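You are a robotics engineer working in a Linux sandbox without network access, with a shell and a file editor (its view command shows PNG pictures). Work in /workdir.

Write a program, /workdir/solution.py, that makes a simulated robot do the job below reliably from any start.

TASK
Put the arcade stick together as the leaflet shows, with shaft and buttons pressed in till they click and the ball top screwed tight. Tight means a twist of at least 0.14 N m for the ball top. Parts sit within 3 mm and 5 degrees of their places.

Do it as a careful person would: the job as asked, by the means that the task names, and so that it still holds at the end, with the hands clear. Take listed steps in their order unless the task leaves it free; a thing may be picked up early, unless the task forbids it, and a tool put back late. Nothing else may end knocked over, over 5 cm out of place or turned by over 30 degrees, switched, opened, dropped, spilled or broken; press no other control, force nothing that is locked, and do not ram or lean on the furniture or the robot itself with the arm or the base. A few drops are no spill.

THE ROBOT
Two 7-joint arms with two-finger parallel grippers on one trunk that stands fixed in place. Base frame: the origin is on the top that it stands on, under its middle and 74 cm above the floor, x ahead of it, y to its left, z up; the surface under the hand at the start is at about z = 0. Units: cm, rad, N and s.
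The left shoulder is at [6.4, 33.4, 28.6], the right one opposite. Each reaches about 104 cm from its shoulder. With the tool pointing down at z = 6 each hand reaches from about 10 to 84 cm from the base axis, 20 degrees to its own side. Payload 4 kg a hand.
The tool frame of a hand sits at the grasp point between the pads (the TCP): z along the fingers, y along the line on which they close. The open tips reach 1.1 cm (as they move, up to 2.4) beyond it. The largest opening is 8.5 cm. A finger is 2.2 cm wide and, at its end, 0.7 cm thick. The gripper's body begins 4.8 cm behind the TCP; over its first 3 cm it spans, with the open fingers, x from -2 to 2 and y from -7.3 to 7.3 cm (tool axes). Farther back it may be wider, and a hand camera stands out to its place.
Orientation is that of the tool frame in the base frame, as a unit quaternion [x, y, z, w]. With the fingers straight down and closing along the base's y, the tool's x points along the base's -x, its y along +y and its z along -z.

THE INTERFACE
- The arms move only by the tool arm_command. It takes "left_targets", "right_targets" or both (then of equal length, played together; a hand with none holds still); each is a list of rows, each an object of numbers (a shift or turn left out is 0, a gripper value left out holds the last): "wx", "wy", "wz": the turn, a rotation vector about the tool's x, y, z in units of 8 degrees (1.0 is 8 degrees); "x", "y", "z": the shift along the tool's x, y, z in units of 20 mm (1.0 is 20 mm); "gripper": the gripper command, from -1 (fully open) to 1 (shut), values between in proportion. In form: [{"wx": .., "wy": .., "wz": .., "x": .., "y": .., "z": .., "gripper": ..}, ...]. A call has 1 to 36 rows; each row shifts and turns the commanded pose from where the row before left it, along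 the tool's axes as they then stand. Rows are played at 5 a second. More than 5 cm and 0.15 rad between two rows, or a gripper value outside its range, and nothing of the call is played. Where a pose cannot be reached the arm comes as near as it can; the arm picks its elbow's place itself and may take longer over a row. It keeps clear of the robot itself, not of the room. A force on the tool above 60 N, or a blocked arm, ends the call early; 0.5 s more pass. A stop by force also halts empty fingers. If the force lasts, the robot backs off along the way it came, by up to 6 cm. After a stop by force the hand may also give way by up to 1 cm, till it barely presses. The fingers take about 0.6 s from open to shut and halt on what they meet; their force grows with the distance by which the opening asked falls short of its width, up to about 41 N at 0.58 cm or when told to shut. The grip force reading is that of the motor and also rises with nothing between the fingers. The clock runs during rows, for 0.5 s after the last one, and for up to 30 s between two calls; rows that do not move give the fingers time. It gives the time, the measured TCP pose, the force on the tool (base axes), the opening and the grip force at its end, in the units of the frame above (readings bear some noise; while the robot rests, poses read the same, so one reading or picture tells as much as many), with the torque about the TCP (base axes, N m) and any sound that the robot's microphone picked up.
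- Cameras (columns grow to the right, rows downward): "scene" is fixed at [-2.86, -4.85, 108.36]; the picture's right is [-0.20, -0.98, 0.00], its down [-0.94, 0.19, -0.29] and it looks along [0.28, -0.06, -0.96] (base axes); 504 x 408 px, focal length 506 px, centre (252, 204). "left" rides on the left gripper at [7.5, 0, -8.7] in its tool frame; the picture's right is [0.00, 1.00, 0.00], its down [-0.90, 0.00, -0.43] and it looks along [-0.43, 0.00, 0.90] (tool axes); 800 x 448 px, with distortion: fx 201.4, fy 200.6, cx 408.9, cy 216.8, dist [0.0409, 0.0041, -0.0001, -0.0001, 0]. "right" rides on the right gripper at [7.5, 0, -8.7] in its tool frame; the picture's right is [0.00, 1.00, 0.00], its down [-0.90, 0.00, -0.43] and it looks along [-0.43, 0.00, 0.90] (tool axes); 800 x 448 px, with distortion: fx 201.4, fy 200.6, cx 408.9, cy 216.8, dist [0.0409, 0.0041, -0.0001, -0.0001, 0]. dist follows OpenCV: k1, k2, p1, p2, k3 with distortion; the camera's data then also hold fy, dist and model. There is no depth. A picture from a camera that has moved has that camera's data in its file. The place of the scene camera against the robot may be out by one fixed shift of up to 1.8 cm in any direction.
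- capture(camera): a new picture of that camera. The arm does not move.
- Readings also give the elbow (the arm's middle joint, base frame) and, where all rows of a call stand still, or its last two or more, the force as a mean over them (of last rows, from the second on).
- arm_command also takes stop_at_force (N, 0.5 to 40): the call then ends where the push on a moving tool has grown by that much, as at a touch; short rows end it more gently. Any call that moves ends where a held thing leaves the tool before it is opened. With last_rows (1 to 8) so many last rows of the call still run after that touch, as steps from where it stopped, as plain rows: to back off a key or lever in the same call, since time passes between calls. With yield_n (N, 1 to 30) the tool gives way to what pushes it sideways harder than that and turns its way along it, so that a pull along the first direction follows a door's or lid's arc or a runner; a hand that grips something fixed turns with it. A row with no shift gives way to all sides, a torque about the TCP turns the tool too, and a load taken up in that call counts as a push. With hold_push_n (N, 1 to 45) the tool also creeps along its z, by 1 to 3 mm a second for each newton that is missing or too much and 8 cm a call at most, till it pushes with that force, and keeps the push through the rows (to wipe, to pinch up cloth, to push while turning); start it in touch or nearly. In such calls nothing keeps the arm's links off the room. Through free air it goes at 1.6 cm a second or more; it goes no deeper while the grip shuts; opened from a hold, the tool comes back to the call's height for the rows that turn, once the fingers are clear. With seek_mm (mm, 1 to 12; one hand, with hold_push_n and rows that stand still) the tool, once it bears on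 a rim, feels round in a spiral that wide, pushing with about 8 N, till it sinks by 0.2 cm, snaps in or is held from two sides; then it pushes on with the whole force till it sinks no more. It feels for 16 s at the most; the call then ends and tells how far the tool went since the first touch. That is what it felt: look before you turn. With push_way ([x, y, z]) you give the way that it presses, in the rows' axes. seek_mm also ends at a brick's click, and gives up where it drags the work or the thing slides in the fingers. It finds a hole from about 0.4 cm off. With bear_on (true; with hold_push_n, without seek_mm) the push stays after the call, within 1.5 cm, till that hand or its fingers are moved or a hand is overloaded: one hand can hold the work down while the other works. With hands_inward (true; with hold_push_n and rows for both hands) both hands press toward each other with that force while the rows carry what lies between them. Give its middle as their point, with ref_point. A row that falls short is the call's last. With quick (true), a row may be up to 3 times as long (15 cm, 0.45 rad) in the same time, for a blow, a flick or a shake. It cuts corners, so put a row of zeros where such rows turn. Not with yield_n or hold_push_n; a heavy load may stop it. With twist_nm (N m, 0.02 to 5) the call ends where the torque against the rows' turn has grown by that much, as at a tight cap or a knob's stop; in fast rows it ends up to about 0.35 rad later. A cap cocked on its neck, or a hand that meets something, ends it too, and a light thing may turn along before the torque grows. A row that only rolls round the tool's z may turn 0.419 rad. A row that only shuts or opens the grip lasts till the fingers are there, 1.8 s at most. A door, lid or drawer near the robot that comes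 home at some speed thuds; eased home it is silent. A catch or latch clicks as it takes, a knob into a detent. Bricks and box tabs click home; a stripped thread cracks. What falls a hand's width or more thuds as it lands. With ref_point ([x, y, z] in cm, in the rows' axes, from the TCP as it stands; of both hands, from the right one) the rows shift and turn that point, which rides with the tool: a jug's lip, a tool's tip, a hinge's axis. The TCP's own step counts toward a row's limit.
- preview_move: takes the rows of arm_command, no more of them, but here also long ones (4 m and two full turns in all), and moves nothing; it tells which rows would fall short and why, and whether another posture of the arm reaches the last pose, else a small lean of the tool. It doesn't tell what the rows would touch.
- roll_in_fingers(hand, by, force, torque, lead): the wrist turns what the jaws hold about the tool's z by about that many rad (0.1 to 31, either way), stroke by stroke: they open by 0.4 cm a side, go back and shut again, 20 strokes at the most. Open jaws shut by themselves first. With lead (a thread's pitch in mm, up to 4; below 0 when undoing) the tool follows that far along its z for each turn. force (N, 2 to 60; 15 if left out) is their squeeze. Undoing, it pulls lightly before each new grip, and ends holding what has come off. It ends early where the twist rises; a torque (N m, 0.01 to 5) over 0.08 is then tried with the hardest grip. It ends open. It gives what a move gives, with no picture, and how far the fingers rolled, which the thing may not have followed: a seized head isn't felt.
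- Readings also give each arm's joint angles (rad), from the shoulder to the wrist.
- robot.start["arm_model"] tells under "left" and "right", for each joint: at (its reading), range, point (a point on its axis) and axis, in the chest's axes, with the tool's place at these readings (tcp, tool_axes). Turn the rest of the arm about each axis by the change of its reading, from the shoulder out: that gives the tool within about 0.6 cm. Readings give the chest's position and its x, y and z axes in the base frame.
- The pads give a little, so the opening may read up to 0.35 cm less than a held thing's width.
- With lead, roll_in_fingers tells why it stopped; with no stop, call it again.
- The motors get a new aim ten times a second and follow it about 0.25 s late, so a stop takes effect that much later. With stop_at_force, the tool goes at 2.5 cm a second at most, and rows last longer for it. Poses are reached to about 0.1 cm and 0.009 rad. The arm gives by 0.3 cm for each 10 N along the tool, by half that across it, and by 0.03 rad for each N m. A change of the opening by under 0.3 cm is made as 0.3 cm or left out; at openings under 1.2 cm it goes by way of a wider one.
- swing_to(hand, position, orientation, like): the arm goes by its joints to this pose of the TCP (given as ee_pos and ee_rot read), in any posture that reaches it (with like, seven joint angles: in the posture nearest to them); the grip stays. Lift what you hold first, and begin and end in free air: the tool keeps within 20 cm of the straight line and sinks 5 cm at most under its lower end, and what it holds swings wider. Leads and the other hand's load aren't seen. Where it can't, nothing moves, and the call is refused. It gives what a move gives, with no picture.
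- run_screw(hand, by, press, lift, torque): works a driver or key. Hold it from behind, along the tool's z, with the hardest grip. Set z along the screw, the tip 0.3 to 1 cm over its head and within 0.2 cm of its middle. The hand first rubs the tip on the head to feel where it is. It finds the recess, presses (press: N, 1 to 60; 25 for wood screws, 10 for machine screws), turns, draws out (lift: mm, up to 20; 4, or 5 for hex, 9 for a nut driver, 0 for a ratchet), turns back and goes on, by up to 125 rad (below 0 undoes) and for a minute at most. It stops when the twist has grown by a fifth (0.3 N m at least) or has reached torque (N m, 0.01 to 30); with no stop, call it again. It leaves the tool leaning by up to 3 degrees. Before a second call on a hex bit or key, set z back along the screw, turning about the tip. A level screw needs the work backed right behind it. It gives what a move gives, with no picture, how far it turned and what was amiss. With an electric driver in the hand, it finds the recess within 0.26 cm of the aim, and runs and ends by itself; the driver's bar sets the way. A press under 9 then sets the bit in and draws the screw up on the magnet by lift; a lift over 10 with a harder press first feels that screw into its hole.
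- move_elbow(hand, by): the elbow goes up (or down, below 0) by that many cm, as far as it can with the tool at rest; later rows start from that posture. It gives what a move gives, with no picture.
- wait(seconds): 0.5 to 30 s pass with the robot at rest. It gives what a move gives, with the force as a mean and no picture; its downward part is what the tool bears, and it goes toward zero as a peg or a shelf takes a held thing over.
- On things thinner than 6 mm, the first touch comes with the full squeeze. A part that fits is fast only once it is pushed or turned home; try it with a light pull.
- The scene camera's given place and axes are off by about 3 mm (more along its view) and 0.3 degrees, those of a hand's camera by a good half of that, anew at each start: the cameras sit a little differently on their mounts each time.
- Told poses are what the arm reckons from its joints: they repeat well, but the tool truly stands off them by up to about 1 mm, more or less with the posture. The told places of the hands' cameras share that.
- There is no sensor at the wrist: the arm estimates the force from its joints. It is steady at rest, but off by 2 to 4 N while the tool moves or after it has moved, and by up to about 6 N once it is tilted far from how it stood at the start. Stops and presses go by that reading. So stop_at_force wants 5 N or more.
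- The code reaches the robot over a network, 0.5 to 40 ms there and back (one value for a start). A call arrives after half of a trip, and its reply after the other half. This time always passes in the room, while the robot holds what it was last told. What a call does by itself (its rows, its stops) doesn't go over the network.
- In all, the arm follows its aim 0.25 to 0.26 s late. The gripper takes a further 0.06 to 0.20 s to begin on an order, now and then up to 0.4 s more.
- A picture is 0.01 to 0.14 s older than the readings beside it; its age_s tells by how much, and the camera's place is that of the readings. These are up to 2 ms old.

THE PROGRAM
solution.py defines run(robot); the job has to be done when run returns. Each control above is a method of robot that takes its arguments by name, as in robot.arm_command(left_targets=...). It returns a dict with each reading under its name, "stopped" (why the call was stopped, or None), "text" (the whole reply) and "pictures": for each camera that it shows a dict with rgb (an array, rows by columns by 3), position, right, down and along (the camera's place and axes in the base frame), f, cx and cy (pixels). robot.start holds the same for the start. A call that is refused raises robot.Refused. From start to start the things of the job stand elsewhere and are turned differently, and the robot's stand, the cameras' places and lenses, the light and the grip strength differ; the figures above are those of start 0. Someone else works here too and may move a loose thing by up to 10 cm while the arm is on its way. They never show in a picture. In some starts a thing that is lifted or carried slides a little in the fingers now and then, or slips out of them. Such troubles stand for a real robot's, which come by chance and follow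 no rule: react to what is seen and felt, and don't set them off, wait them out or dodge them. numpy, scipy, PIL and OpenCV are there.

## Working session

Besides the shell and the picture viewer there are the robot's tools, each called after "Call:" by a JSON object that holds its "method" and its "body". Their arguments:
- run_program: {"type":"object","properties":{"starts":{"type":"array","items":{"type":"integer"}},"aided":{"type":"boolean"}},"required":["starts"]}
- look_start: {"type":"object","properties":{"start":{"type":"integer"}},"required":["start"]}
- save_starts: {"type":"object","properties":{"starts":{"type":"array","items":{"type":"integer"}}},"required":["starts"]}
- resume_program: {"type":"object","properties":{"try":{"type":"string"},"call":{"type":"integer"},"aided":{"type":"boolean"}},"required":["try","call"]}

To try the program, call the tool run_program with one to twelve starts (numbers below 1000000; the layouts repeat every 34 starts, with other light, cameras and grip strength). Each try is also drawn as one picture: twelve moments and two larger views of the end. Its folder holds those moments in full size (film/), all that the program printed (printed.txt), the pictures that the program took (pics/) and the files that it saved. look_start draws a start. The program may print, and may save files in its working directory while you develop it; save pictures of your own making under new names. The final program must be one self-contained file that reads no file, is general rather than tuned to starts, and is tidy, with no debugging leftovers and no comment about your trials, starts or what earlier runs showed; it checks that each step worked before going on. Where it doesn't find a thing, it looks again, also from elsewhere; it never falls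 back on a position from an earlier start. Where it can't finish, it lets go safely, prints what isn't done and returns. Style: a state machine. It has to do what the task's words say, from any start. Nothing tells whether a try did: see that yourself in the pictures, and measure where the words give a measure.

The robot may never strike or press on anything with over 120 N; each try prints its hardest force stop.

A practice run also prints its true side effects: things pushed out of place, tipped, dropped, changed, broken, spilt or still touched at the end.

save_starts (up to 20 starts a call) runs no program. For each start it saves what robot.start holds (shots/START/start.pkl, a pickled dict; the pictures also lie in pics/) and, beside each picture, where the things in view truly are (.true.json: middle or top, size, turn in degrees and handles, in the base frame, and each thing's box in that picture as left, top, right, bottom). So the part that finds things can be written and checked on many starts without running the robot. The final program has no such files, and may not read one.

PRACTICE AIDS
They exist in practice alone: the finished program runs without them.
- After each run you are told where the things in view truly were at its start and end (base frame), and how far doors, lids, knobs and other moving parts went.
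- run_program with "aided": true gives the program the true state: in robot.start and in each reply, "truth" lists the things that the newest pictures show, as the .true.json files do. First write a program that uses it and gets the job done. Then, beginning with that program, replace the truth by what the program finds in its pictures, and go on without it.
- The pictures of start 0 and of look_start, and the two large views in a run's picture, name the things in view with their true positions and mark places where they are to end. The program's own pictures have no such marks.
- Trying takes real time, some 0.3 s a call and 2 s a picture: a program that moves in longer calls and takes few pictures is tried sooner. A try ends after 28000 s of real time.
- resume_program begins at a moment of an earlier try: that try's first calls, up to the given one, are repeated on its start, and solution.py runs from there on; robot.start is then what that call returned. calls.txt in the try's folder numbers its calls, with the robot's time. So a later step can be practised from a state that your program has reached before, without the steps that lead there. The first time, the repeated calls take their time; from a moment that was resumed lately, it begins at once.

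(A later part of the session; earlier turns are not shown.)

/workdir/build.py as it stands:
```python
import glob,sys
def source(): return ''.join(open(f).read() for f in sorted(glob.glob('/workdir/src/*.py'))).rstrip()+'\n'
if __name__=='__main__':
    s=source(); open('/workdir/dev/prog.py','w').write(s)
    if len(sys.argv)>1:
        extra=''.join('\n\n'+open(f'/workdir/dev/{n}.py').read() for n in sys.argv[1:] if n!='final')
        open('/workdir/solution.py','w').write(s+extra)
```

```bash
cd /workdir; cat src/50_parts.py
```

```text
# ------------------------------------------------------------- finding parts

Spot = namedtuple("Spot", "colour middle area weight")


def tints(rgb):
    """Red over green, green over blue, and brightness, all as logarithms."""
    return np.log(rgb + 8.0) @ np.array([[1, 0, 1 / 3], [-1, 1, 1 / 3], [0, -1, 1 / 3]], np.float32)


def colour_masks(rg, gb, light):
    """Which colour the tints stand for, when taken against the ground a part stands on."""
    masks = {"red": (rg > 0.45) & (gb < 0.5), "green": (rg < -0.35) & (gb > 0.05),
             "blue": (rg < -0.2) & (gb < -0.42), "yellow": (gb > 0.45) & (np.abs(rg) < 0.22) & (light > -1)}
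    plain = (np.abs(rg) < 0.33) & (gb > -0.42) & (gb < 0.35)
    masks["black"] = plain & (light < -0.5)
    masks["white"] = plain & (light > 0.07) & (gb < -0.07)
    return masks


def find_spots(view, clear, ground, level=0.0):
    """Patches of a part's colour and size that lie on the ground, whose tint is given."""
    width = int(9 * view.focal[0] / (view.eye[2] - level)) | 1
    tint = tints(view.image)
    like_ground = ((np.abs(tint[..., 0] - ground[0] - 0.06) < 0.17) & (np.abs(tint[..., 1] - ground[1] - 0.08) < 0.24)
                   & (tint[..., 2] > ground[2] - 1.0) & clear)
    grey = np.where(like_ground, tint[..., 2], ground[2])
    around = cv2.medianBlur(np.uint8(grey * 44), min(width, 99)) / 44 + 0.01
    spots = []
    for colour, mask in colour_masks(tint[..., 0] - ground[0], tint[..., 1] - ground[1], tint[..., 2] - around).items():
        mask = cv2.morphologyEx(np.uint8(mask & clear), cv2.MORPH_OPEN, np.ones((2, 2), np.uint8))
        mask = cv2.morphologyEx(mask, cv2.MORPH_CLOSE, np.ones((3, 3), np.uint8))
        for contour in cv2.findContours(mask, cv2.RETR_EXTERNAL, cv2.CHAIN_APPROX_NONE)[0]:
            if len(contour) < 10:
                continue
            rim = view.on_level(cv2.convexHull(contour)[:, 0], level + 1.6)
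            middle = (rim.min(0) + rim.max(0)) / 2
            steep = unit(view.eye - middle)[2]
            area = cv2.contourArea(rim[:, :2].astype(np.float32)) * steep
            length = 2 * np.linalg.norm(rim - middle, axis=1).max()
            if steep < 0.55 or not 0.9 < area < 17 or length > 8.5:
                continue
            ring = view.project(middle + circle(length / 2 + 1.0, 32))
            shown = view.shows(ring, clear)
            if shown.sum() >= 8 and view.shows(ring, like_ground).sum() > 0.7 * shown.sum():
                spots.append(Spot(colour, middle, area, steep ** 2 * shown.mean()))
    return spots


def outline(shape, foot, axis, eye):
    """The edges of a part that an eye sees: points, tangents, and weights (1 on the silhouette)."""
    if shape is BALL:
        centre = foot + axis * shape.grip
        share = BALL_RIM / np.linalg.norm(eye - centre)
        spokes = circle(1, 48) @ axes_about(unit(eye - centre)).T
        points = centre + (eye - centre) * share ** 2 + spokes * BALL_RIM * np.sqrt(1 - share ** 2)
        return points, np.cross(unit(eye - centre), spokes), np.ones(48)
    axes = axes_about(axis, eye - foot)
    eye = (eye - foot) @ axes
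    rings = list(shape.profile) + [(shape.bore, z) for z in (0, shape.height) if shape.bore]
    spokes = [circle(1, int(8 + 20 * r)) for r, _ in rings]
    points = [r * s + z * UP for (r, z), s in zip(rings, spokes)]
    tangents = [np.cross(UP, s) for s in spokes]
    for (r0, z0), (r1, z1) in zip(shape.profile, shape.profile[1:]):
        facing = r0 / max(eye[0], 1e-6)
        if z1 - z0 > 0.5 and facing < 1:
            for side in (-1, 1):
                heights = span(z0 + 0.15, z1 - 0.15, 0.2)
                points.append(grid([r0 * facing], [side * r0 * np.sqrt(1 - facing ** 2)], heights))
                tangents.append(np.tile(UP, (len(heights), 1)))
    sight = axes_about(unit(eye - shape.height / 2 * UP))

    def flat(p):
        q = (eye - p) @ sight
        return (q[:, :2] / q[:, 2:] * np.linalg.norm(eye) * 20 + 100).astype(np.int32).clip(0, 199)

    body = np.zeros((200, 200), np.uint8)
    for low, high in zip(points, points[1:len(shape.profile)]):
        cv2.fillConvexPoly(body, cv2.convexHull(flat(np.r_[low, high])), 1)
    points, tangents = np.concatenate(points), np.concatenate(tangents)
    at = flat(points)
    inner = cv2.erode(body, np.ones((3, 3), np.uint8))[at[:, 1], at[:, 0]] > 0
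    way = points[:, None] + np.geomspace(0.1, 4, 22)[:, None] * unit(eye - points)[:, None]
    radii, heights = np.array(shape.profile).T
    off_axis = np.hypot(way[..., 0], way[..., 1])
    hidden = ((off_axis < np.interp(way[..., 2], heights, radii, 0, 0) - 0.01) & (off_axis > shape.bore)).any(1)
    return foot + points[~hidden] @ axes.T, tangents[~hidden] @ axes.T, np.where(inner, 0.15, 1)[~hidden]


class EdgeMaps:
    """How near each pixel of a window is to a thin edge, for eight directions of edge."""

    def __init__(self, view, middle, radius):
        size = np.array(view.image.shape[1::-1])
        centre, half = view.project(middle), min(radius * 1.3 * view.scale(middle), 160)
        self.low = np.clip(centre - half, 0, size - 8).astype(int)
        high = np.clip(centre + half, self.low + 8, size).astype(int)
        window = np.s_[self.low[1]:high[1], self.low[0]:high[0]]
        image = cv2.GaussianBlur(view.image[window], (0, 0), 0.7)
        gx, gy = (cv2.Sobel(image, -1, *order) / 8 for order in ((1, 0), (0, 1)))
        xx, xy, yy = (gx * gx).mean(2), (gx * gy).mean(2), (gy * gy).mean(2)
        heading = 0.5 * np.arctan2(2 * xy, xx - yy)
        slope = np.sqrt(xx + yy)
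        pixels = np.dstack(np.meshgrid(*map(np.arange, slope.shape[::-1])))
        step = np.dstack([np.cos(heading), np.sin(heading)])
        ridge = slope >= np.maximum(view.sample(slope, pixels + step), view.sample(slope, pixels - step))
        strength = (slope / view.level[window]) ** 2
        thin = ridge * strength / (strength + 0.025 ** 2)
        self.maps = np.array([np.minimum(3.2 * cv2.GaussianBlur(
            np.float32(thin * np.cos(heading - k * np.pi / 8) ** 12), (0, 0), 1.3), 1) for k in range(8)])
        self.clear = view.clear[window]
        self.view = view

    def scores(self, shape, feet, axis, ends=False):
        """How well the part's outline, or mainly its two ends, meets edges for each of several places of its foot."""
        view, foot = self.view, feet.mean(0)
        points, tangents, weights = outline(shape, foot, axis, view.eye)
        pixels, normals = view.normals(points, tangents)
        if ends:
            weights = np.sqrt(weights) * (0.1 + normals[:, 1] ** 2)
        heading = np.rint(np.arctan2(normals[:, 1], normals[:, 0]) * 8 / np.pi).astype(int) % 8
        half = axis * shape.height / 2
        size = view.scale(feet + half) / view.scale(foot + half)
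        at = view.project(feet + half)[:, None] + size[:, None, None] * (pixels - view.project(foot + half))
        at = np.rint(at - self.low).astype(int)
        x, y = at[..., 0].clip(0, self.clear.shape[1] - 1), at[..., 1].clip(0, self.clear.shape[0] - 1)
        shown = self.clear[y, x] & (x == at[..., 0]) & (y == at[..., 1])
        return (np.where(shown, self.maps[heading, y, x], 0.4) @ weights) / weights.sum()


def refine(views, part, axes, spread, reaches=(2.5, 1.5, 1.5)):
    """Lay a part's outline onto pictures, shifting and turning it along some axes within a spread."""
    shape, pivot = part.shape, part.pivot
    x = np.zeros(6)

    def moved(points, x):
        return (points - pivot) @ turn(axes @ x[3:]).T + pivot + axes @ x[:3]

    def errors(x):
        return np.concatenate([((view.project(moved(points, x)) - pixels) * normals).sum(1)
                               for view, (points, pixels, normals) in zip(views, seen)])

    for reach in reaches:
        foot, axis = moved(part.foot, x), turn(axes @ x[3:]) @ part.axis
        seen, weights, totals = [], [], []
        for view in views:
            points, tangents, weight = outline(shape, foot, axis, view.eye)
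            pixels, normals = view.normals(points, tangents)
            offset, found = view.edges(pixels, normals, reach)
            at_start = (points - pivot - axes @ x[:3]) @ turn(axes @ x[3:]) + pivot
            seen.append((at_start[found], (pixels + offset[:, None] * normals)[found], normals[found]))
            weights.append(weight[found])
            totals.append(max(weight @ view.shows(pixels), 0.4 * weight.sum()))
        weight = np.concatenate(weights)
        for _ in range(3):
            error = errors(x)
            slopes = np.array([errors(x + d) - error for d in np.eye(6) * 1e-3]).T / 1e-3
            trust = weight / (1 + (error / 0.6) ** 2)
            x -= np.linalg.solve(slopes.T * trust @ slopes + np.diag(spread ** -2.0),
                                 slopes.T * trust @ error + x / spread ** 2)
    met = np.split(weight * np.exp(-(errors(x) / 1.0) ** 2), np.cumsum([len(w) for w in weights])[:-1])
    shares = [m.sum() / total for m, total in zip(met, totals)]
    # Other round things easily meet the ball's bare circle, so it counts for less.
    score = (np.mean(shares) + min(shares)) / 2 * (0.85 if shape is BALL else 1)
    return Part(shape, part.colour, moved(part.foot, x), turn(axes @ x[3:]) @ part.axis, score)


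def sag(shape, axis):
    """How far a part with this axis reaches below the middle of its foot."""
    return max(r * np.hypot(axis[0], axis[1]) - z * axis[2] for r, z in shape.profile)


def resting_axes(shape):
    """The ways in which a part can lie, when it doesn't stand."""
    def tilted(degrees, count):
        return list(circle(np.sin(np.radians(degrees)), count) + np.cos(np.radians(degrees)) * UP)

    if shape is BALL:
        return []
    if shape is COLLAR:
        return tilted(25, 12) + tilted(45, 12) + tilted(145, 12) + [-UP]
    if shape is SLEEVE:
        return tilted(90, 30)[:15]
    if shape is SHAFT:
        return tilted(90, 48)
    return tilted(83, 18) + [-UP]


def search(view, near, colour, shape, axes, level, reach):
    """The best place near a point for each of these axes of a part that rests on a level."""
    maps = EdgeMaps(view, near, reach + max(shape.height / 2, shape.radius) + 1.5)
    steps = span(-reach, reach, 1.2 / view.scale(near))
    finds = []
    for axis in axes:
        lift = level + sag(shape, axis) + axis[2] * shape.height / 2
        middle = view.on_level(view.project(near), lift)
        feet = middle - axis * shape.height / 2 + grid(steps, steps, [0])
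        scores = maps.scores(shape, feet, axis)
        finds.append(Part(shape, colour, feet[np.argmax(scores)], axis, scores.max()))
    return finds


# How far a fit may shift and turn a part that stands, lies, leans on something, is held, or is in its place.
STANDING = np.array([1, 1, 1e-3, 1e-4, 1e-4, 1e-4])
LYING = np.array([1, 1, 0.03, 0.005, 0.005, 0.3])
LEANING = np.array([1, 1, 0.7, 0.3, 0.3, 0.3])
HELD = np.array([0.3, 0.15, 0.08, 0.005, 0.02, 1e-4])
SEATED = np.array([0.03, 0.03, 0.3, 1e-4, 1e-4, 1e-4])


def best_of(parts):
    return max(parts, key=lambda part: part.score)


def identify(views, near, colour, levels, reach=1.2, thorough=True):
    """What the thing of this colour near a point is, and how it rests on one of the levels."""
    view, shapes = views[-1], SHAPES_OF_COLOUR[colour]
    best = best_of(refine(views, search(view, near, colour, shape, [UP], level, reach)[0], np.eye(3), STANDING)
                   for shape in shapes if shape is not SHAFT for level in levels)
    if best.score > (0.68 if len(views) > 1 else 0.5) or not thorough:
        return best
    finds = [find for shape in shapes for level in levels
             for find in search(view, near, colour, shape, resting_axes(shape), level, reach)]
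    finds = sorted(finds, key=lambda find: -find.score)[:5]
    for spread, margin in ((LYING, 0.08), (LEANING, 0.2)):
        fits = [refine(views, find, np.eye(3), spread, (3, 2.5, 1.5, 1.5)) for find in finds]
        fits = [fit for fit in fits if fit.axis[2] < 0.97 and fit.score > best.score + margin]
        best = best_of(fits or [best])
    return best


def find_shaft(views, near, reach):
    """Place the shaft together with its holder, which shows better, and then score the shaft alone."""
    both = refine(views, search(views[-1], near, None, IN_HOLDER, [UP], BOARD[2], reach)[0], np.eye(3), STANDING)
    return refine(views, replace(both, shape=SHAFT), np.eye(3), STANDING / 100, (1.5,))


def find_hole(views, ball):
    """The direction from the ball's centre in which its hole shows as a dark spot, or None."""
    k = np.arange(3000)
    z, around = 1 - k / 1500, k * np.pi * (3 - np.sqrt(5))
    ways = np.c_[np.sqrt(1 - z * z) * np.cos(around), np.sqrt(1 - z * z) * np.sin(around), z]
    side = unit(np.cross(ways, (0.3, 0.5, 0.8)))
    spokes = circle(1, 12)[:, :1] * side[:, None] + circle(1, 12)[:, 1:2] * np.cross(ways, side)[:, None]
    total, count = np.zeros(len(ways)), np.zeros(len(ways))
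    for view in views:
        red = np.log(view.image[..., 0] + 10)
        inner, outer = (view.sample(red, view.project(ball.pivot + 1.62 * ways[:, None] + radius * spokes))
                        for radius in (0.1, 0.55))
        facing = ways @ unit(view.eye - ball.pivot) > 0.5
        total += facing * (np.percentile(outer, 15, axis=1) - inner.mean(1))
        count += facing
    darkness = total / np.maximum(count, 1)
    if darkness.max() < 0.3:
        return None
    return unit(ways[darkness > 0.8 * darkness.max()].mean(0))


def hanging(load, gap):
    """A held part, slid as far as it must have for the fingers to have shut to this gap."""
    tips = (tip_reach(gap) * UP - load.foot) @ load.axis
    too_wide = [z for r, z in load.shape.profile if 2 * r > gap + 0.27]
    return load.lowered(max(max(too_wide) + 0.1 - tips, 0)) if too_wide and load.axis[2] < -0.8 else load


def find_load(view, load, slides, doubtful):
    """How a held part sits in the fingers, given how it sat before and how far it may have slid since."""
    tool, shape = view.tool, load.shape
    before, spread = load.in_base(tool), HELD * (1, 1, 0.02 if shape is BALL else 1, 1, 1, 1)
    kept = refine([view], before, tool.R, spread, (5, 3, 2, 1.5))
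    if kept.score > 0.42 and not doubtful:
        return kept.in_tool(tool)
    maps = EdgeMaps(view, before.middle, shape.height / 2 + 3)
    shifts = grid(span(-1.0, 1.0, 0.06), [0], slides) @ tool.R.T
    finds = []
    for angle in span(-0.3, 0.3, 0.15 / shape.grip) if shape is not BALL else [0]:
        part = load.turned_to(turn((0, angle, 0)) @ load.axis).in_base(tool)
        scores = maps.scores(shape, part.foot + shifts, part.axis, ends=True)
        scores -= 0.06 * np.linalg.norm(shifts, axis=1) + 0.3 * abs(angle)
        finds.append(replace(part, foot=part.foot + shifts[np.argmax(scores)], score=scores.max()))
    return refine([view], best_of(finds), tool.R, spread, (1.5, 1.5)).in_tool(tool)
```

```bash
cd /workdir; cat src/90_machine.py
```

```text
# --------------------------------------------------------- the state machine

# Rounds of poses to look from, as (x, y, yaw in degrees) of the left and of the right hand.
SURVEYS = (
    (((47, 42, 90), (47, -42, -90)), ((34, 12, 90), (30, -44, -90)),
     ((16, 17, 60), (16, -20, -60)), ((30, 44, 90), (34, -14, -90))),
    (((50, 46, 140), (46, -52, -150)), ((46, 6, 100), (24, -50, -150)),
     ((22, 12, 130), (22, -16, -130)), ((24, 46, 150), (46, -16, -100))))
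# Sideways shifts, in the tool frame, for one try after another to put a part in.
NUDGES = np.array([(0, 0, 0), (0, 0, 0), (.12, 0, 0), (-.12, 0, 0), (0, .12, 0), (0, -.12, 0), (.25, 0, 0), (-.25, 0, 0)])


class State(Enum):
    """Each state is carried out by the method of its name, which gives the next one."""
    START = auto()
    SURVEY = auto()
    CHOOSE = auto()
    INSPECT = auto()
    AIM = auto()
    GRASP = auto()
    SET_DOWN = auto()
    CARRY = auto()
    ALIGN = auto()
    INSERT = auto()
    PRESS = auto()
    THREAD = auto()
    SCREW = auto()
    CHECK = auto()
    RECOVER = auto()
    SEEK = auto()
    FINISH = auto()
    GIVE_UP = auto()
    DONE = auto()


class Assembly:
    """Takes the leaflet's steps one by one."""

    def __init__(self, robot):
        self.link = Link(robot)
        self.arms = {hand: Arm(self.link, hand) for hand in SHOULDERS}
        self.scene = Scene()
        self.arm = self.arms["left"]    # the arm at work; the other one rests
        self.part = None                # the part that is being fetched
        self.views = []                 # pictures of it
        self.grip = None
        self.aim_at = None              # the pose that takes the held part into its place
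        self.misses = 0                 # tries in vain to put the held part in
        self.surveys = cycle(SURVEYS)
        self.visits = Counter()         # of each state, within the present step

    def run(self):
        state = State.START
        while state is not State.DONE:
            state = self.enter(state)

    def enter(self, state):
        self.visits[state] += 1
        try:
            if self.visits[state] > (6 if state is State.SURVEY else 24):
                raise Stuck(f"too many tries to {state.name.lower()}")
            return getattr(self, state.name.lower())()
        except Blocked:
            self.arm.shunned.append(self.arm.goal)
            return State.RECOVER
        except Dropped:
            return State.SEEK
        except (Stuck, self.link.robot.Refused) as reason:
            print(f"Stopping: {reason}")
            return State.DONE if state is State.GIVE_UP else State.GIVE_UP

    # ---- planning

    @property
    def step(self):
        return STEPS[len(self.scene.fitted)]

    def heights(self, hand=None, without=()):
        """The obstacles for a hand, with the other one at rest."""
        hand = hand or self.arm.hand
        idle = self.arms["right" if hand == "left" else "left"]
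        return Heights(self.scene, idle.home, without, self.arms[hand].shunned)

    def heights_at_entry(self, hand):
        """The obstacles for putting a part in. The lever stands between the fingers, so it is none."""
        return self.heights(hand, [self.part] + [step for step in STEPS if step.place == self.step.place])

    def plan_entry(self, hand, load, heights, now=None):
        """The pose that puts a held part in, or None if it sits too much askew for that."""
        pitch = slant(load.axis)
        if angle_between(load.axis, -UP) > np.radians(load.shape.slant + (0 if now is None else 6)):
            return None
        found = placing(hand, load, [self.scene.entry(self.step)], pitch, heights, now, 1.5 if load.shape is BALL else 2.7)
        return found if np.isfinite(found.cost) else None

    def plan_grip(self, part, hands):
        """The best grip from which a part can be put in; failing that, one from which it can be set down anew."""
        ways = [part]
        if part.shape is SLEEVE and part.axis[2] < 0.5:     # both its ends are alike
            ways.append(replace(part, foot=part.lowered(-SLEEVE.height).foot, axis=-part.axis))
        best = []
        for hand in hands:
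            heights, at_entry = self.heights(hand, [self.part]), self.heights_at_entry(hand)
            now, entries, options = self.arms[hand].pose, {}, []
            for grip in (grip for way in ways for grip in grips(hand, way, heights)):
                load = grip.part.in_tool(grip.pose)
                key = tuple(np.round(np.r_[load.foot, load.axis], 2))
                if key not in entries:
                    entry = self.plan_entry(hand, load, at_entry)
                    left = askew(load.axis)
                    entries[key] = entry.cost if entry else 9 + 2 * abs(slant(load.axis)) + 9 * left + 6 * (left > 0.1)
                options.append(grip._replace(cost=grip.cost + entries[key] + 0.8 * (hand != self.arm.hand)))
            options = [grip._replace(cost=grip.cost + effort(hand, now, grip.pose))
                       for grip in sorted(options, key=lambda grip: grip.cost)[:150]]
            for grip in sorted(options, key=lambda grip: grip.cost)[:6]:
                if route(hand, now, raised(grip.pose, LOOK_HEIGHT), np.concatenate(hand_points(grip.opening)), heights):
                    best.append(grip)
                    break
        return min(best, key=lambda grip: grip.cost, default=None)

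    def plan_set_down(self, heights):
        """A pose that stands the held part on a free place, as upright as the hand can."""
        arm, spots = self.arm, self.scene.free_spots(heights)
        spots = spots[np.abs(np.linalg.norm(spots[:, :2] - SHOULDERS[arm.hand][:2], axis=1) - 38) < 18]
        spots, wanted = spots[::len(spots) // 50 + 1], slant(arm.load.axis)
        pitches = np.r_[PITCHES, np.clip(wanted, PITCHES[0], PITCHES[-1])]
        for pitch in sorted(pitches, key=lambda pitch: abs(wrap(pitch - wanted))) if len(spots) else ():
            axis = tool_axes(0, pitch) @ arm.load.axis
            found = placing(arm.hand, arm.load, spots + sag(arm.load.shape, axis) * UP, pitch, heights, arm.pose,
                            next_pitch=0 if axis[2] > 0.95 else -0.7 * np.sign(pitch))
            if np.isfinite(found.cost):
                return found.pose
        raise Stuck("there is no place to set the part down")

    # ---- looking

    def over_panel(self, twist, z):
        """A pose from which the hand at work sees the panel."""
        middle = self.scene.case.world((3, 0, 0))
        bearing = np.arctan2(*(middle - SHOULDERS[self.arm.hand])[1::-1])
        return Pose(middle + z * UP, tool_axes(bearing + np.pi + twist * self.arm.side))

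    def calibrate(self):
        """Learn how the camera sits on the hand, from pictures of the panel at three turns of the wrist."""
        arm, scene, heights, views = self.arm, self.scene, self.heights(), []
        for twist, z in ((-2.0, 21), (-0.9, max(14, heights.loose + 5)), (0.3, 18)):
            with suppress(Blocked):
                arm.travel(self.over_panel(twist, z), heights, 8.5)
            views.append(arm.look())
        case, _, met = fit_case(views, scene.case, scene.fitted, (10, 6, 3))
        if met < 0.3:
            case = find_case(views, scene.fitted) or case
        case, mount, met = fit_case(views, case, scene.fitted, (4, 2.5, 1.5), arm.mount)
        if met > 0.6:
            scene.case, arm.mount, arm.calibrated = case, mount, True

    def refit_case(self, view, part):
        """Bring the case's place up to date from a picture in which a part may hide some of it."""
        scene = self.scene
        case, _, met = fit_case([view], scene.case, scene.fitted, (5, 3, 2, 1.5), blinds=[np.concatenate(part.rings())])
        if met > 0.4:
            scene.case = case
        return met > 0.4

    def note_new_parts(self, view):
        """Add the parts that a picture shows where none was known."""
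        clear = view.clear & ~view.mask(self.scene.blinds(), 2)
        known = self.scene.parts
        known += [part for part in parts_in_view(view, clear, self.arm.ground, self.scene, known) if part.score > 0.4]

    def look_at_part(self):
        """Take another picture of the part. Tells whether it is still there, and is the one that is wanted."""
        scene, guess, wanted = self.scene, self.part, self.step.shape
        self.views = self.views[-1:] + [self.arm.look()]
        first = len(self.views) == 1
        scene.parts.remove(guess)
        near, reach = guess.middle, 1.5 if first else 0.6
        part = (identify(self.views, near, guess.colour, scene.levels(near), reach) if guess.colour
                else find_shaft(self.views, near, reach))
        found = bool(part.score > 0.4)
        alike = first and {part.shape, wanted} == {LARGE, BALL}    # as they are from high above
        part = replace(part, shape=wanted, axis=UP) if alike else replace(part, sure=found)
        if found and part.shape is wanted is BALL:
            part = part.turned_to(self.ball_axis(part))
        self.part = part
        scene.parts += [part] * found
        if first or not found:
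            self.note_new_parts(self.views[-1])
        return found and part.shape is wanted

    def ball_axis(self, ball):
        """How the ball is turned. If that isn't known, it is taken to lie on its side, and so gets turned over."""
        hole = find_hole(self.views, ball)
        if hole is not None:
            self.scene.ball_axis = -hole
        if self.scene.ball_axis is not None:
            return self.scene.ball_axis
        return turn(0.8 * self.visits[State.SET_DOWN] * UP) @ unit((ball.foot - SHOULDERS[self.arm.hand]) * (1, 1, 0))

    # ---- moving

    def go_home(self, arm):
        if np.linalg.norm(arm.pose.p - arm.home.p) > 1:
            try:
                arm.travel(arm.home, self.heights(arm.hand))
            except Blocked:
                arm.swing_home()

    def work_with(self, hand):
        """Rest the other arm, and see to it that this one's camera is calibrated."""
        self.arm = self.arms[hand]
        for arm in self.arms.values():
            if arm is not self.arm:
                self.go_home(arm)
        if not self.arm.calibrated:
            self.calibrate()

    def let_go(self):
        """Open, and go straight up till the tips are over the part."""
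        part, self.arm.load = self.arm.load.in_base(self.arm.pose), None
        self.arm.set_gap(release_gap(part.shape))
        rise = self.arm.pose.p[2] - self.arm.aim.p[2] + part.shape.height - part.shape.grip + part.shape.bite + 0.8
        self.arm.move(raised(self.arm.aim, rise))
        return part

    def try_again(self):
        """Lift a part that hasn't gone in. If it touched the panel too early, it hangs that much lower."""
        arm, step = self.arm, self.step
        early = arm.load.in_base(arm.pose).foot[2] - step.mouth
        if step.mouth == PANEL and early > 0.1:
            arm.load = arm.load.lowered(early)
        self.misses += 1
        arm.move(raised(arm.aim, 1.6 + max(-early, 0)))
        return State.SET_DOWN if self.misses > 3 and step.shape is not SHAFT else State.ALIGN

    def step_done(self):
        self.scene.fitted.append(self.step)
        self.visits.clear()
        for arm in self.arms.values():
            arm.shunned = []
        return State.CHOOSE if len(self.scene.fitted) < len(STEPS) else State.FINISH

    # ---- states

    def start(self):
        for arm in self.arms.values():
            arm.swing_home()
        return State.SURVEY

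    def survey(self):
        """Look over the whole table with both hands."""
        arms, views = list(self.arms.values()), ([], [])
        for arm in arms:
            self.go_home(arm)
        for places in next(self.surveys):
            rows = {}
            for arm, (x, y, yaw) in zip(arms, places):
                goal = Pose(np.array([x, y, HOME_HEIGHT]), tool_axes(np.radians(yaw)))
                rows[arm.hand] = arm.rows([sweep(arm.hand, arm.aim, goal)], 4.5)
                rows[arm.hand][0]["gripper"] = -1.0
            self.link.play(rows)
            for arm, some in zip(arms, views):
                arm.reckon()
                some.append(arm.look())
        self.link.play({arm.hand: arm.rows([sweep(arm.hand, arm.aim, arm.home)], 4.5) for arm in arms})
        for arm in arms:
            arm.reckon()
            if arm.swivelled(0.5):
                arm.swing_home()
        grounds = self.scene.survey(views)
        if grounds is None:
            return State.SURVEY
        for arm, ground in zip(arms, grounds):
            arm.ground = ground
        return State.CHOOSE

    def choose(self):
        """Pick out a part that may be the one for this step, and a hand that can take it."""
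        step = self.step
        parts = [part for part in self.scene.parts
                 if part.shape is step.shape is SHAFT
                 or part.colour == step.colour and (part.shape is step.shape or not part.sure)]
        for part in sorted(parts, key=lambda part: (part.shape is not step.shape, part.score < 0.5)):
            part.shape, self.part, self.views = step.shape, part, []
            self.grip = self.plan_grip(part, SHOULDERS)
            if self.grip is None and not part.sure:
                self.grip = self.plan_grip(replace(part, foot=part.foot + 3 * UP), SHOULDERS)
            if self.grip is not None:
                self.work_with(self.grip.hand)
                return State.INSPECT
        return State.SURVEY

    def inspect(self):
        """Look at the part from above."""
        self.arm.travel(raised(self.grip.pose, LOOK_HEIGHT), self.heights(), self.grip.opening, self.grip.pose)
        if not self.look_at_part():
            return State.CHOOSE
        self.grip = self.plan_grip(self.part, [self.arm.hand])
        return State.CHOOSE if self.grip is None else State.AIM

    def aim(self):
        """Come down till the tips are just over the part, and look again."""
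        over = max(ring[:, 2].max() for ring in self.part.rings()) + 1.5
        lowest = carried(hand_points(self.grip.opening)[0], self.grip.pose)[:, 2].min()
        last = self.grip
        self.arm.travel(raised(last.pose, max(over, 4.5) - lowest), self.heights(), last.opening, last.pose)
        if not self.look_at_part():
            return State.CHOOSE
        self.grip = self.plan_grip(self.part, [self.arm.hand])
        if self.grip is None:
            return State.CHOOSE
        turned = turn_between(last.pose, self.grip.pose)
        return State.GRASP if turned < 0.2 and np.linalg.norm(last.pose.p - self.grip.pose.p) < 1.5 else State.AIM

    def grasp(self):
        """Go down round the part, shut, and check the width of what the fingers hold."""
        arm, goal, shape = self.arm, self.grip.pose, self.part.shape
        arm.move(raised(goal, arm.aim.p[2] - goal.p[2]), gap=self.grip.opening)
        if not arm.feel_to(goal.p[2], 8):
            raise Blocked
        arm.set_gap(0)
        if abs(arm.gap - shape.width) > 0.35:
            arm.set_gap(self.grip.opening)
            raise Blocked
        load = self.grip.part.in_tool(arm.pose)
        if shape is not BALL:
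            load = load.turned_to(unit(load.axis * (1, 0, 1)))
        arm.load, self.misses = replace(load, foot=load.foot - load.pivot * (0, 1, 0)), 0
        self.scene.parts.remove(self.part)
        if self.part.colour is None:    # it stands in its holder
            arm.feel_to(goal.p[2] + 2.2, 15)
            if arm.gap < shape.width - 0.2:
                self.let_go()
                self.scene.parts.append(self.part)
                return State.CHOOSE
        return State.CARRY

    def set_down(self):
        """Stand the part on the table, to take it anew."""
        arm, heights = self.arm, self.heights()
        goal = self.plan_set_down(heights)
        arm.travel(raised(goal, 1.5), heights, then=goal)
        arm.feel_to(goal.p[2] - 0.05, 6, 0.3)
        part = replace(self.let_go(), sure=False, score=1.0)
        if part.shape is BALL and self.scene.ball_axis is not None:
            self.scene.ball_axis = UP if part.axis[2] > 0.85 else part.axis    # it rolls onto its flat
        self.scene.parts.insert(0, part)
        return State.CHOOSE

    def carry(self):
        """Bring the part to just over its place."""
        arm, step, heights = self.arm, self.step, self.heights()
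        arm.load = hanging(arm.load, arm.gap)
        found = self.plan_entry(arm.hand, arm.load, self.heights_at_entry(arm.hand), arm.pose)
        if found is None or step.shape is BALL and self.scene.ball_axis is not UP:
            return State.SET_DOWN
        self.aim_at = found.pose
        arm.travel(raised(found.pose, max(step.mouth, heights.loose) + 1.6 - step.entry), heights, then=found.pose)
        return State.ALIGN

    def align(self):
        """See how the part sits in the fingers and where the case is, and line the two up."""
        arm, scene = self.arm, self.scene
        view = arm.look()
        felt = self.misses and self.step.mouth == PANEL
        arm.load = find_load(view, hanging(arm.load, arm.gap), [0] if felt else span(0, 1, 0.1), self.misses > 0)
        if not self.refit_case(view, arm.load.in_base(view.tool)):
            arm.move(raised(arm.aim, max(24 - arm.aim.p[2], 0)))
            scene.case = find_case([arm.look()], scene.fitted) or scene.case
            return State.CARRY
        upright = angle_between(view.tool.R @ arm.load.axis, UP) < 0.03
        R = view.tool.R if upright else tool_axes(yaw_pitch(self.aim_at.R)[0], slant(arm.load.axis))
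        nudge = NUDGES[self.misses % len(NUDGES)]
        last, self.aim_at = self.aim_at, Pose(scene.entry(self.step) - R @ (arm.load.foot + nudge), R)
        if np.linalg.norm((self.aim_at.p - last.p)[:2]) > 1.2 or angle_between(R[:, 2], last.R[:, 2]) > 0.06:
            return State.CARRY
        return State.INSERT

    def insert(self):
        """Lead the part in, gently at first, and feel whether it has gone far enough."""
        arm, step = self.arm, self.step
        depth, self.link.clicks = self.aim_at.p[2], 0
        R = arm.aim.R if turn_between(arm.aim, self.aim_at) < 0.012 else self.aim_at.R
        above = Pose(self.aim_at.p + (step.mouth + 0.4 - step.entry) * UP, R)

        def caught():
            return arm.pose.p[2] - depth < step.caught - step.entry

        arm.move(Pose(above.p + max(arm.aim.p[2] - above.p[2], 0.3) * UP, R), 0.8)
        if arm.feel_to(above.p[2], 7):
            arm.settle(above, 0.12 if step in HOLES else 0.07)
            arm.feel_to(depth, 7, 0.25)
        if step.shape is not BALL and arm.pose.p[2] < above.p[2] - 0.15:
            if step.place == LEVER and not caught():
                arm.push(10, seek_mm=4)
            if not caught():
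                arm.feel_to(depth, 14, 0.25)
        if not caught():
            return self.try_again()
        if step.shape in (SLEEVE, COLLAR):
            self.let_go()
            return State.CHECK
        return State.THREAD if step.shape is BALL else State.PRESS

    def press(self):
        """Push the part home till it clicks: the shaft in the grip, a button with the shut fingertips."""
        arm, step = self.arm, self.step
        if step.shape is SHAFT:
            arm.push(25)
        self.let_go()
        if not self.link.clicks:
            R = arm.aim.R
            top = self.scene.seated(step).foot + step.shape.height * UP
            edge = np.array([-1.1 * np.clip(R[2, 0] * 20, -1, 1), 0, tip_reach(0)])
            touch = Pose(top - R @ edge, R)
            arm.move(raised(touch, 1.6), gap=0)
            arm.feel_to(touch.p[2] + 0.2, 8)
            for force in (25, 35, 45):
                if not self.link.clicks:
                    arm.push(force)
            if not self.link.clicks:
                arm.feel_to(arm.aim.p[2] - 8 * GIVE, 8, 0.1)
            arm.move(raised(touch, 1.5))
        return self.step_done() if self.link.clicks else State.CHECK

    def thread(self):
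        """Start the ball top on its thread, and try it with a light pull before the fingers ever open."""
        arm = self.arm
        arm.push(6, roll=1.2)
        resting = arm.pose
        arm.move(Pose(resting.p, arm.aim.R), 0.3)
        fast = not arm.feel_to(resting.p[2] + 1.0, 6, 0.15)
        if fast:
            arm.move(Pose(resting.p, arm.aim.R), 0.3)
            return State.SCREW
        self.misses += 1
        if self.misses % 3 == 0:
            self.scene.ball_axis = None
        return State.CARRY

    def screw(self):
        """Turn the ball top on till it stays tight under a second try."""
        arm, tight = self.arm, 0
        arm.load = None
        for _ in range(8):
            reply = self.link.call("roll_in_fingers", hand=arm.hand, by=20, force=20, torque=0.35, lead=1.0)
            tight = tight + 1 if "torque" in str(reply["stopped"]) else 0
            if tight == 2:
                break
        arm.reckon()
        arm.set_gap(5.5)
        arm.move(raised(arm.aim, 4))
        if tight < 2 and self.is_seated():
            raise Stuck("the ball top does not get tight")
        return State.CHECK

    def is_seated(self):
        """Whether a picture from where the hand is shows this step's part in its place."""
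        view = self.arm.look()
        self.refit_case(view, self.scene.seated(self.step))
        seated = self.scene.seated(self.step)
        seen = refine([view], seated, np.eye(3), SEATED, (4, 2.5, 1.5))
        return seen.score > 0.3 and abs(seen.foot[2] - seated.foot[2]) < 0.3

    def check(self):
        """See that the part sits in its place, if need be from several sides."""
        arm = self.arm
        top = max(self.heights().loose, self.step.foot + self.step.shape.height)
        arm.move(raised(arm.aim, top + 3.5 - arm.aim.p[2]), gap=7)
        if self.is_seated():
            return self.step_done()
        for twist in (-1.5, -0.3, 0.9):
            pose = self.over_panel(twist, top + 5)
            with suppress(Blocked):
                arm.travel(Pose(self.scene.case.world((*self.step.place, top + 5)), pose.R), self.heights())
            if self.is_seated():
                return self.step_done()
        return State.SEEK

    def recover(self):
        """After a move that didn't get there, go straight up, untangle the arm if it recurs, and plan anew."""
        arm = self.arm
        arm.feel_to(max(arm.aim.p[2] + 1, 16), 30)
        if self.visits[State.RECOVER] % 3 == 0:
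            arm.swing_home()
        return State.CHOOSE if arm.load is None else State.CARRY

    def seek(self):
        """The part is neither in the fingers nor in its place: let it come to rest, and look for it."""
        arm = self.arm
        arm.load = None
        if self.step.shape is BALL:
            self.scene.ball_axis = None
        self.link.call("wait", seconds=1.5)
        arm.feel_to(max(arm.aim.p[2] + 1, 16), 30)
        return State.SURVEY

    def finish(self):
        for arm in self.arms.values():
            self.go_home(arm)
        print("The arcade stick is put together.")
        return State.DONE

    def give_up(self):
        """Say what is left to do, set down what is held, and take the hands away."""
        print("Not done:", ", ".join(f"{step.colour or 'metal'} {step.shape.name}" for step in STEPS[len(self.scene.fitted):]))
        with suppress(Dropped, Blocked, Stuck):
            if self.arm.load is not None:
                self.set_down()
        for arm in self.arms.values():
            with suppress(Dropped):
                self.go_home(arm)
        return State.DONE


def run(robot):
    Assembly(robot).run()
```

```bash
cd /workdir; cat src/20_job.py; cat dev/t18.py; cat dev/off.py
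```

```text
# ----------------------------------------------------- the job and its parts


@dataclass(frozen=True, eq=False, repr=False)
class Shape:
    """A round part, measured from the middle of its foot along its axis."""
    name: str
    profile: tuple      # outline from foot to top, as (radius, height)
    grip: float         # height at which the pads take it
    width: float        # its width there
    bite: float         # how far the tips reach past that height
    slant: float        # most degrees between fingers and axis while it is put in
    bore: float = 0.0   # radius of the hole right through it
    floor: float = -99  # the tips have to stay above this height of the part

    @property
    def height(self):
        return self.profile[-1][1]

    @property
    def radius(self):
        return max(r for r, _ in self.profile)


LARGE = Shape("large button", ((1.41, 0), (1.48, .14), (1.48, 2.02), (1.7, 2.02), (1.54, 2.31),
                               (1.12, 2.31), (1.12, 2.7), (0.98, 2.8)),
              grip=2.2, width=3.4, bite=0.6, slant=16)
SMALL = Shape("small button", ((1.11, 0), (1.18, .14), (1.18, 2.02), (1.4, 2.02), (1.24, 2.31),
                               (0.88, 2.31), (0.88, 2.7), (0.74, 2.8)),
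              grip=2.2, width=2.8, bite=0.6, slant=16)
SHAFT = Shape("shaft", ((.33, 0), (.45, .2), (.45, 6.2), (.3, 6.2), (.3, 6.9)),
              grip=5.3, width=0.9, bite=1.1, slant=36)
IN_HOLDER = replace(SHAFT, profile=((.98, 0), (.98, 1.55), (.47, 1.55), *SHAFT.profile[2:]))
SLEEVE = Shape("sleeve", ((.68, 0), (.68, 3.8)),
               grip=3.0, width=1.4, bite=0.9, slant=16, bore=0.5)
COLLAR = Shape("dust collar", ((1.88, 0), (1.88, .15), (1.1, .3), (1.1, 1.1)),
               grip=0.9, width=2.1, bite=0.45, slant=16, bore=0.8, floor=0.3)
BALL = Shape("ball top", tuple((1.75 * np.sin(a), 1.65 - 1.75 * np.cos(a)) for a in np.linspace(0.34, np.pi, 12)),
             grip=1.65, width=3.5, bite=0.8, slant=1)
BALL_RIM = 1.71     # its gloss hides the last bit of its radius
SHAPES_OF_COLOUR = {"red": (LARGE, BALL), "yellow": (LARGE,), "green": (LARGE,), "blue": (LARGE,),
                    "white": (SMALL, SHAFT), "black": (SMALL, SLEEVE, COLLAR, SHAFT)}

PANEL = 5.8                 # height of the case's panel
LEVER = (-9.2, -1.2)        # the shaft's socket on the panel
STUD = 10.55                # height of the top of the fitted shaft


@dataclass(frozen=True, eq=False)
class Step:
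    """What goes where on the panel, and the heights of its foot on the way in."""
    shape: Shape
    colour: str
    place: tuple
    mouth: float = PANEL            # where it meets what it goes into or onto
    entry: float = PANEL - 0.6      # how far the hand leads it
    caught: float = PANEL - 0.35    # from where on it can no longer be stray
    foot: float = 3.8               # where it ends


STEPS = (
    Step(SMALL, "white", (6.8, 6.8)), Step(SMALL, "black", (10.8, 6.8)),
    Step(LARGE, "red", (-1.2, -0.8)), Step(LARGE, "yellow", (2.9, 0.6)),
    Step(LARGE, "green", (7.0, 0.6)), Step(LARGE, "blue", (11.1, -0.1)),
    Step(LARGE, "green", (-1.2, -5.0)), Step(LARGE, "blue", (2.9, -3.6)),
    Step(LARGE, "red", (7.0, -3.6)), Step(LARGE, "yellow", (11.1, -4.3)),
    Step(SHAFT, None, LEVER, entry=4.4, caught=5.1, foot=3.65),
    Step(SLEEVE, "black", LEVER, mouth=STUD, entry=PANEL + 0.1, caught=7.0, foot=PANEL),
    Step(COLLAR, "black", LEVER, mouth=STUD, entry=PANEL + 0.1, caught=7.0, foot=PANEL),
    Step(BALL, "red", LEVER, mouth=STUD, entry=STUD - 0.45, caught=STUD + 0.25, foot=9.75))
HOLES = {step: 1.5 if step.shape is LARGE else 1.2 for step in STEPS if step.place != LEVER}

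# The leaflet leans back on its stand. Its drawings, as (darkness, corners on the sheet).
LEAFLET_LEAN = np.radians(30)
LEAFLET_TOP = 26.5
LEAFLET_INK = (
    (1.0, ((4.9, 1.6), (15.1, 1.6), (15.1, 8.4), (4.9, 8.4))),
    (1.0, ((-15.4, 4.2), (-7.2, 1.7), (-5, 6.7), (-13.3, 9.2))),
    (1.0, ((-19.4, 21.3), (-12.6, 19.3), (-11, 23.3), (-17.7, 25.2))),
    (0.5, ((0.8, 21.3), (7.4, 19.3), (9.1, 23.3), (2.5, 25.2))),
    (0.5, ((10.8, 21.3), (17.4, 19.3), (19.1, 23.3), (12.5, 25.2))),
    (0.4, ((-10, 19), (-3, 19), (-2.2, 22), (-10, 24.2))),
    (0.4, ((-17.5, 10), (-10, 10), (-10, 14), (-15.5, 15.4))),
    (0.4, ((-8.4, 10), (0, 10), (0, 14.5), (-5.6, 16))),
    (0.4, ((1.3, 10), (10, 10), (10, 15), (4.4, 16.6))),
    (0.4, ((12, 10), (20, 10), (20, 13.5), (14.3, 15))))

# The wooden board that holds the shaft, with its holder and pegs as (x, y, radius, top).
BOARD = (8.4, 5.45, 1.0)
HOLDER = (-5.6, 2.75, 0.95, 2.6)
PEGS = ((0.0, 2.75, 0.4, 2.1), (5.6, 2.0, 0.3, 1.7))


@dataclass(eq=False)
class Part:
    """A loose part. Until it has been seen from close by, its shape is a guess."""
    shape: Shape
    colour: str
    foot: np.ndarray
    axis: np.ndarray
    score: float = 0.0
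    sure: bool = False

    @property
    def middle(self):
        return self.foot + self.axis * self.shape.height / 2

    @property
    def pivot(self):
        return self.foot + self.axis * self.shape.grip

    def turned_to(self, axis):
        return replace(self, foot=self.pivot - axis * self.shape.grip, axis=axis)

    def lowered(self, by):
        return replace(self, foot=self.foot - by * self.axis)

    def rings(self):
        """Circles of points round the part, from its foot to its top."""
        return [self.foot + circle(r, 12) @ axes_about(self.axis).T + z * self.axis for r, z in self.shape.profile]

    def in_tool(self, pose):
        return replace(self, foot=(self.foot - pose.p) @ pose.R, axis=self.axis @ pose.R)

    def in_base(self, pose):
        return replace(self, foot=pose.p + pose.R @ self.foot, axis=pose.R @ self.axis)


def tip_reach(gap):
    """How far the fingertips reach past the TCP at an opening."""
    return 1.1 + 5.7 * (np.sqrt(1 - (gap / 11.4 - 0.105) ** 2) - 0.766)


def finger_blocks(gap):
    """The pads, and the links behind them, as convex sets of points in the tool frame."""
    tip, half = tip_reach(gap), gap / 2
    pad = np.r_[block((-1.1, 1.1), (half, half + 0.8), (tip - 1, tip), 1.1),
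                block((-1.1, 1.1), (half, half + 1.2), (tip - 3.8, tip - 2.4), 1.3)]
    link = np.r_[block((-1.4, 1.4), (half, half + 3), (tip - 5.3, tip - 4.3)),
                 block((-2, 2), (1.2, max(6.4, half + 3.1)), (-7.8, -5.4))]
    return [pad, pad * (1, -1, 1)], [link, link * (1, -1, 1)]


CAMERA = np.array([7.5, 0.0, -8.7])
PALM = np.r_[block((-2, 2), (-3, 3), (-7, -5.4)), block((-3.8, 3.8), (-3.8, 3.8), (-10.5, -7), 1.9)]
HAND_BODY = np.r_[PALM, block((-5.6, 6.5), (-2, 2), (-12.2, -8.3), 2),
                  block((6.5, 10), (-1.5, 1.5), (-12, -8), 1.8),
                  block((3.5, 8.3), (-4.5, 4.5), (-17, -14), 2.3),
                  np.concatenate([circle(4.2, 12) + z * UP for z in span(-31, -9, 2.5)])]

# The robot's own fixtures on the table.
ARM_BASES = ((6.0, 33.0), (6.0, -33.0))
ARM_BASE_RADIUS = 4.8
MAST_FOOT = np.r_[circle(5.3, 16), circle(5.3, 16) + 4.6 * UP]
MAST_BRACKET = block((-12, 6), (-3.1, 3.1), (0, 11.2), 3)
MAST_AXIS = (0.65, -0.15)   # its x at z = 0, and how it leans
MAST_POLE = block((-9, 1.2), (-2.1, 2.1), (11, 45), 2)
FURNITURE = 25.0            # how high things beside the table are taken to stand


from off import *
import collections
res=collections.defaultdict(list)
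SL=[(0,0,0),(.3,0,0),(-.7,0,0),(0,0,5),(0,0,-5),(0,0,-12),(0,.5,0)]
for run in sorted(r.split('/')[-1] for p in ('017','019','021') for r in glob.glob('/workdir/runs/%s_*'%p)):
    seen=set()
    for m in metas(run):
        if m['state']=='ALIGN' and m['fitted'] not in seen and m['fitted'] in (0,1,4,10,11,12,13):
            seen.add(m['fitted']); v=mview(run,m); load=unpk(m['load'])
            if m['fitted']==10:
                t=[t for t in m['truth'] if 'lever' in t['name']][0]; tr=Part(SHAFT,None,np.array(t['centre'])-3.45*UP,UP).in_tool(v.tool)
                q=find_load(v,replace(load,foot=np.r_[load.foot[:2],tr.foot[2]]),[0],True); print(run[-7:],'%.2f/%.2f/%.2f'%(load.foot[0],tr.foot[0],q.foot[0]),end='; ')
                if abs(tr.foot[0]-load.foot[0])>.25: continue
            true=refine([v],load.in_base(v.tool),v.tool.R,HELD*(1,1,.02,1,.1,1),(5,3,2,1.5)).in_tool(v.tool)
            for k,(dx,dz,a) in enumerate(SL):
                p=replace(load,foot=load.foot-(dx,0,dz)); p=p.turned_to(turn((0,-np.radians(a),0))@p.axis)
                q=find_load(v,p,span(0,1,.1) if dz else [0],True); res[load.shape.name[:6]+str(m['fitted']),k].append((*np.abs(q.foot-true.foot)[[0,2]],np.degrees(angle_between(q.axis,true.axis))*(load.shape is not BALL)))
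print()
for n in dict.fromkeys(k[0] for k in res):
    print(n.ljust(9),' | '.join('%.2f %.2f %2.0f'%tuple((np.max if k==0 else lambda a,axis:np.percentile(a,75,axis=axis))(res[n,k],axis=0)) for k in range(len(SL))))
import sys,pickle,glob,time,numpy as np,cv2
sys.path[:0]=['/workdir','/workdir/dev']
import build; open('/workdir/dev/prog.py','w').write(build.source())
import prog as P
from prog import *
import truth as _t
def things(r):
    out={(t['name'],tuple(t['centre'])):t for t in _t.things(r)}
    for f in glob.glob(f'/workdir/runs/014_start{r}/*.pkl'):
        for t in pickle.load(open(f,'rb'))['truth']:
            if not any(k[0]==t['name'] and np.linalg.norm(np.subtract(k[1],t['centre']))<1 for k in out): out[(t['name'],tuple(t['centre']))]=t
    for f in sorted(glob.glob(f'/workdir/runs/*_start*/meta.pkl')):
        if int(f.split('start')[1].split('/')[0])%34!=r or int(f.split('/')[-2][:3]) in SKIP: continue
        for m in pickle.load(open(f,'rb'))[0][:8]:
            for t in (m['truth'] or ()) if m['state']=='SURVEY' and m['fitted']==0 else ():
                if not any(k[0]==t['name'] and np.linalg.norm(np.subtract(k[1],t['centre']))<1 for k in out): out[(t['name'],tuple(t['centre']))]=t
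    return list(out.values())
SKIP=()
np.set_printoptions(precision=2,suppress=True,linewidth=170)
def pose_of(st,h): return Pose(np.array(st[h+'_ee_pos'],float),Rotation.from_quat(st[h+'_ee_rot']).as_matrix())
def oldview(f,h=None):
    d=pickle.load(open(f,'rb')); st=d['state']
    if h is None: h='left' if f.split('/')[-1][0] in 'Ll' else 'right'
    v=View(d,pose_of(st,h),st[h+'_finger_gap'],np.zeros(6)); v.truth=d.get('truth'); v.rgb=d['rgb']; return v
SURV=(1,2,4,7,13,14,17,19,22,23,24,31)
def survey(r): return [oldview(f'/workdir/runs/014_start{r}/{n}.pkl') for n in 'R1 L1 R3 L3 R0 L0 R2 L2'.split()]
def sheet(ims,cols,f='/workdir/m.png'):
    ims=[i for i in ims if i is not None]
    while len(ims)%cols: ims.append(ims[0]*0)
    cv2.imwrite(f,np.vstack([np.hstack(ims[r:r+cols]) for r in range(0,len(ims),cols)]))
def overlay(v,part,half=None,size=440,text=''):
    uv=v.project(part.middle); half=half or max(14,1.25*max(part.shape.radius*1.25,part.shape.height*.55)*v.scale(part.middle)); sc=size/2/half
    M=np.array([[sc,0,size/2-sc*uv[0]],[0,sc,size/2-sc*uv[1]]])
    im=cv2.warpAffine(np.ascontiguousarray(v.rgb[:,:,::-1]),M,(size,size),flags=cv2.INTER_CUBIC)
    if im.mean()<70: im=np.uint8(255*(im/255.)**.6)
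    p,t,w=outline(part.shape,part.foot,part.axis,v.eye); px=v.project(p)
    for q,ww,sh in zip(px*sc+M[:,2],w,v.shows(px)): cv2.circle(im,(int(round(q[0])),int(round(q[1]))),1,(0,0,255) if not sh else (255,0,255) if ww==1 else (255,255,0),-1)
    cv2.putText(im,text,(2,12),0,.42,(255,0,255)); return im
SH={s.name:s for s in (LARGE,SMALL,SHAFT,SLEEVE,COLLAR,BALL)}
def unpk(t): return None if t is None else Part(SH[t[0]],*t[1:])
_metas={}
def metas(run):
    if run not in _metas: _metas[run]=pickle.load(open(f'/workdir/runs/{run}/meta.pkl','rb'))
    return _metas[run][0]
def mview(run,m):
    fs=sorted((f for f in glob.glob(f'/workdir/runs/{run}/pics/*.png') if '/000_' not in f),key=lambda f:int(f.split('/')[-1].split('_')[0])); ms=metas(run); assert len(fs)==len(ms),(len(fs),len(ms))
    f=fs[[x['n'] for x in ms].index(m['n'])]; assert m['hand'] in f
    rgb=cv2.imread(f)[:,:,::-1].copy()
    v=View(dict(m['cam'],rgb=rgb),Pose(*m['tool']),m['gap'],m['mount']); v.rgb=rgb; v.truth=m['truth']; v.m=m; return v
def crop(v,point,half_cm=2.6,size=440,text='',gamma=1):
    uv=v.project(np.asarray(point,float)); half=half_cm*v.scale(np.asarray(point,float)); sc=size/2/half
    M=np.array([[sc,0,size/2-sc*uv[0]],[0,sc,size/2-sc*uv[1]]])
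    im=cv2.warpAffine(np.ascontiguousarray(v.rgb[:,:,::-1]),M,(size,size),flags=cv2.INTER_CUBIC)
    if gamma!=1: im=np.uint8(255*(im/255.)**gamma)
    cv2.putText(im,text,(2,12),0,.42,(255,0,255)); return im
```

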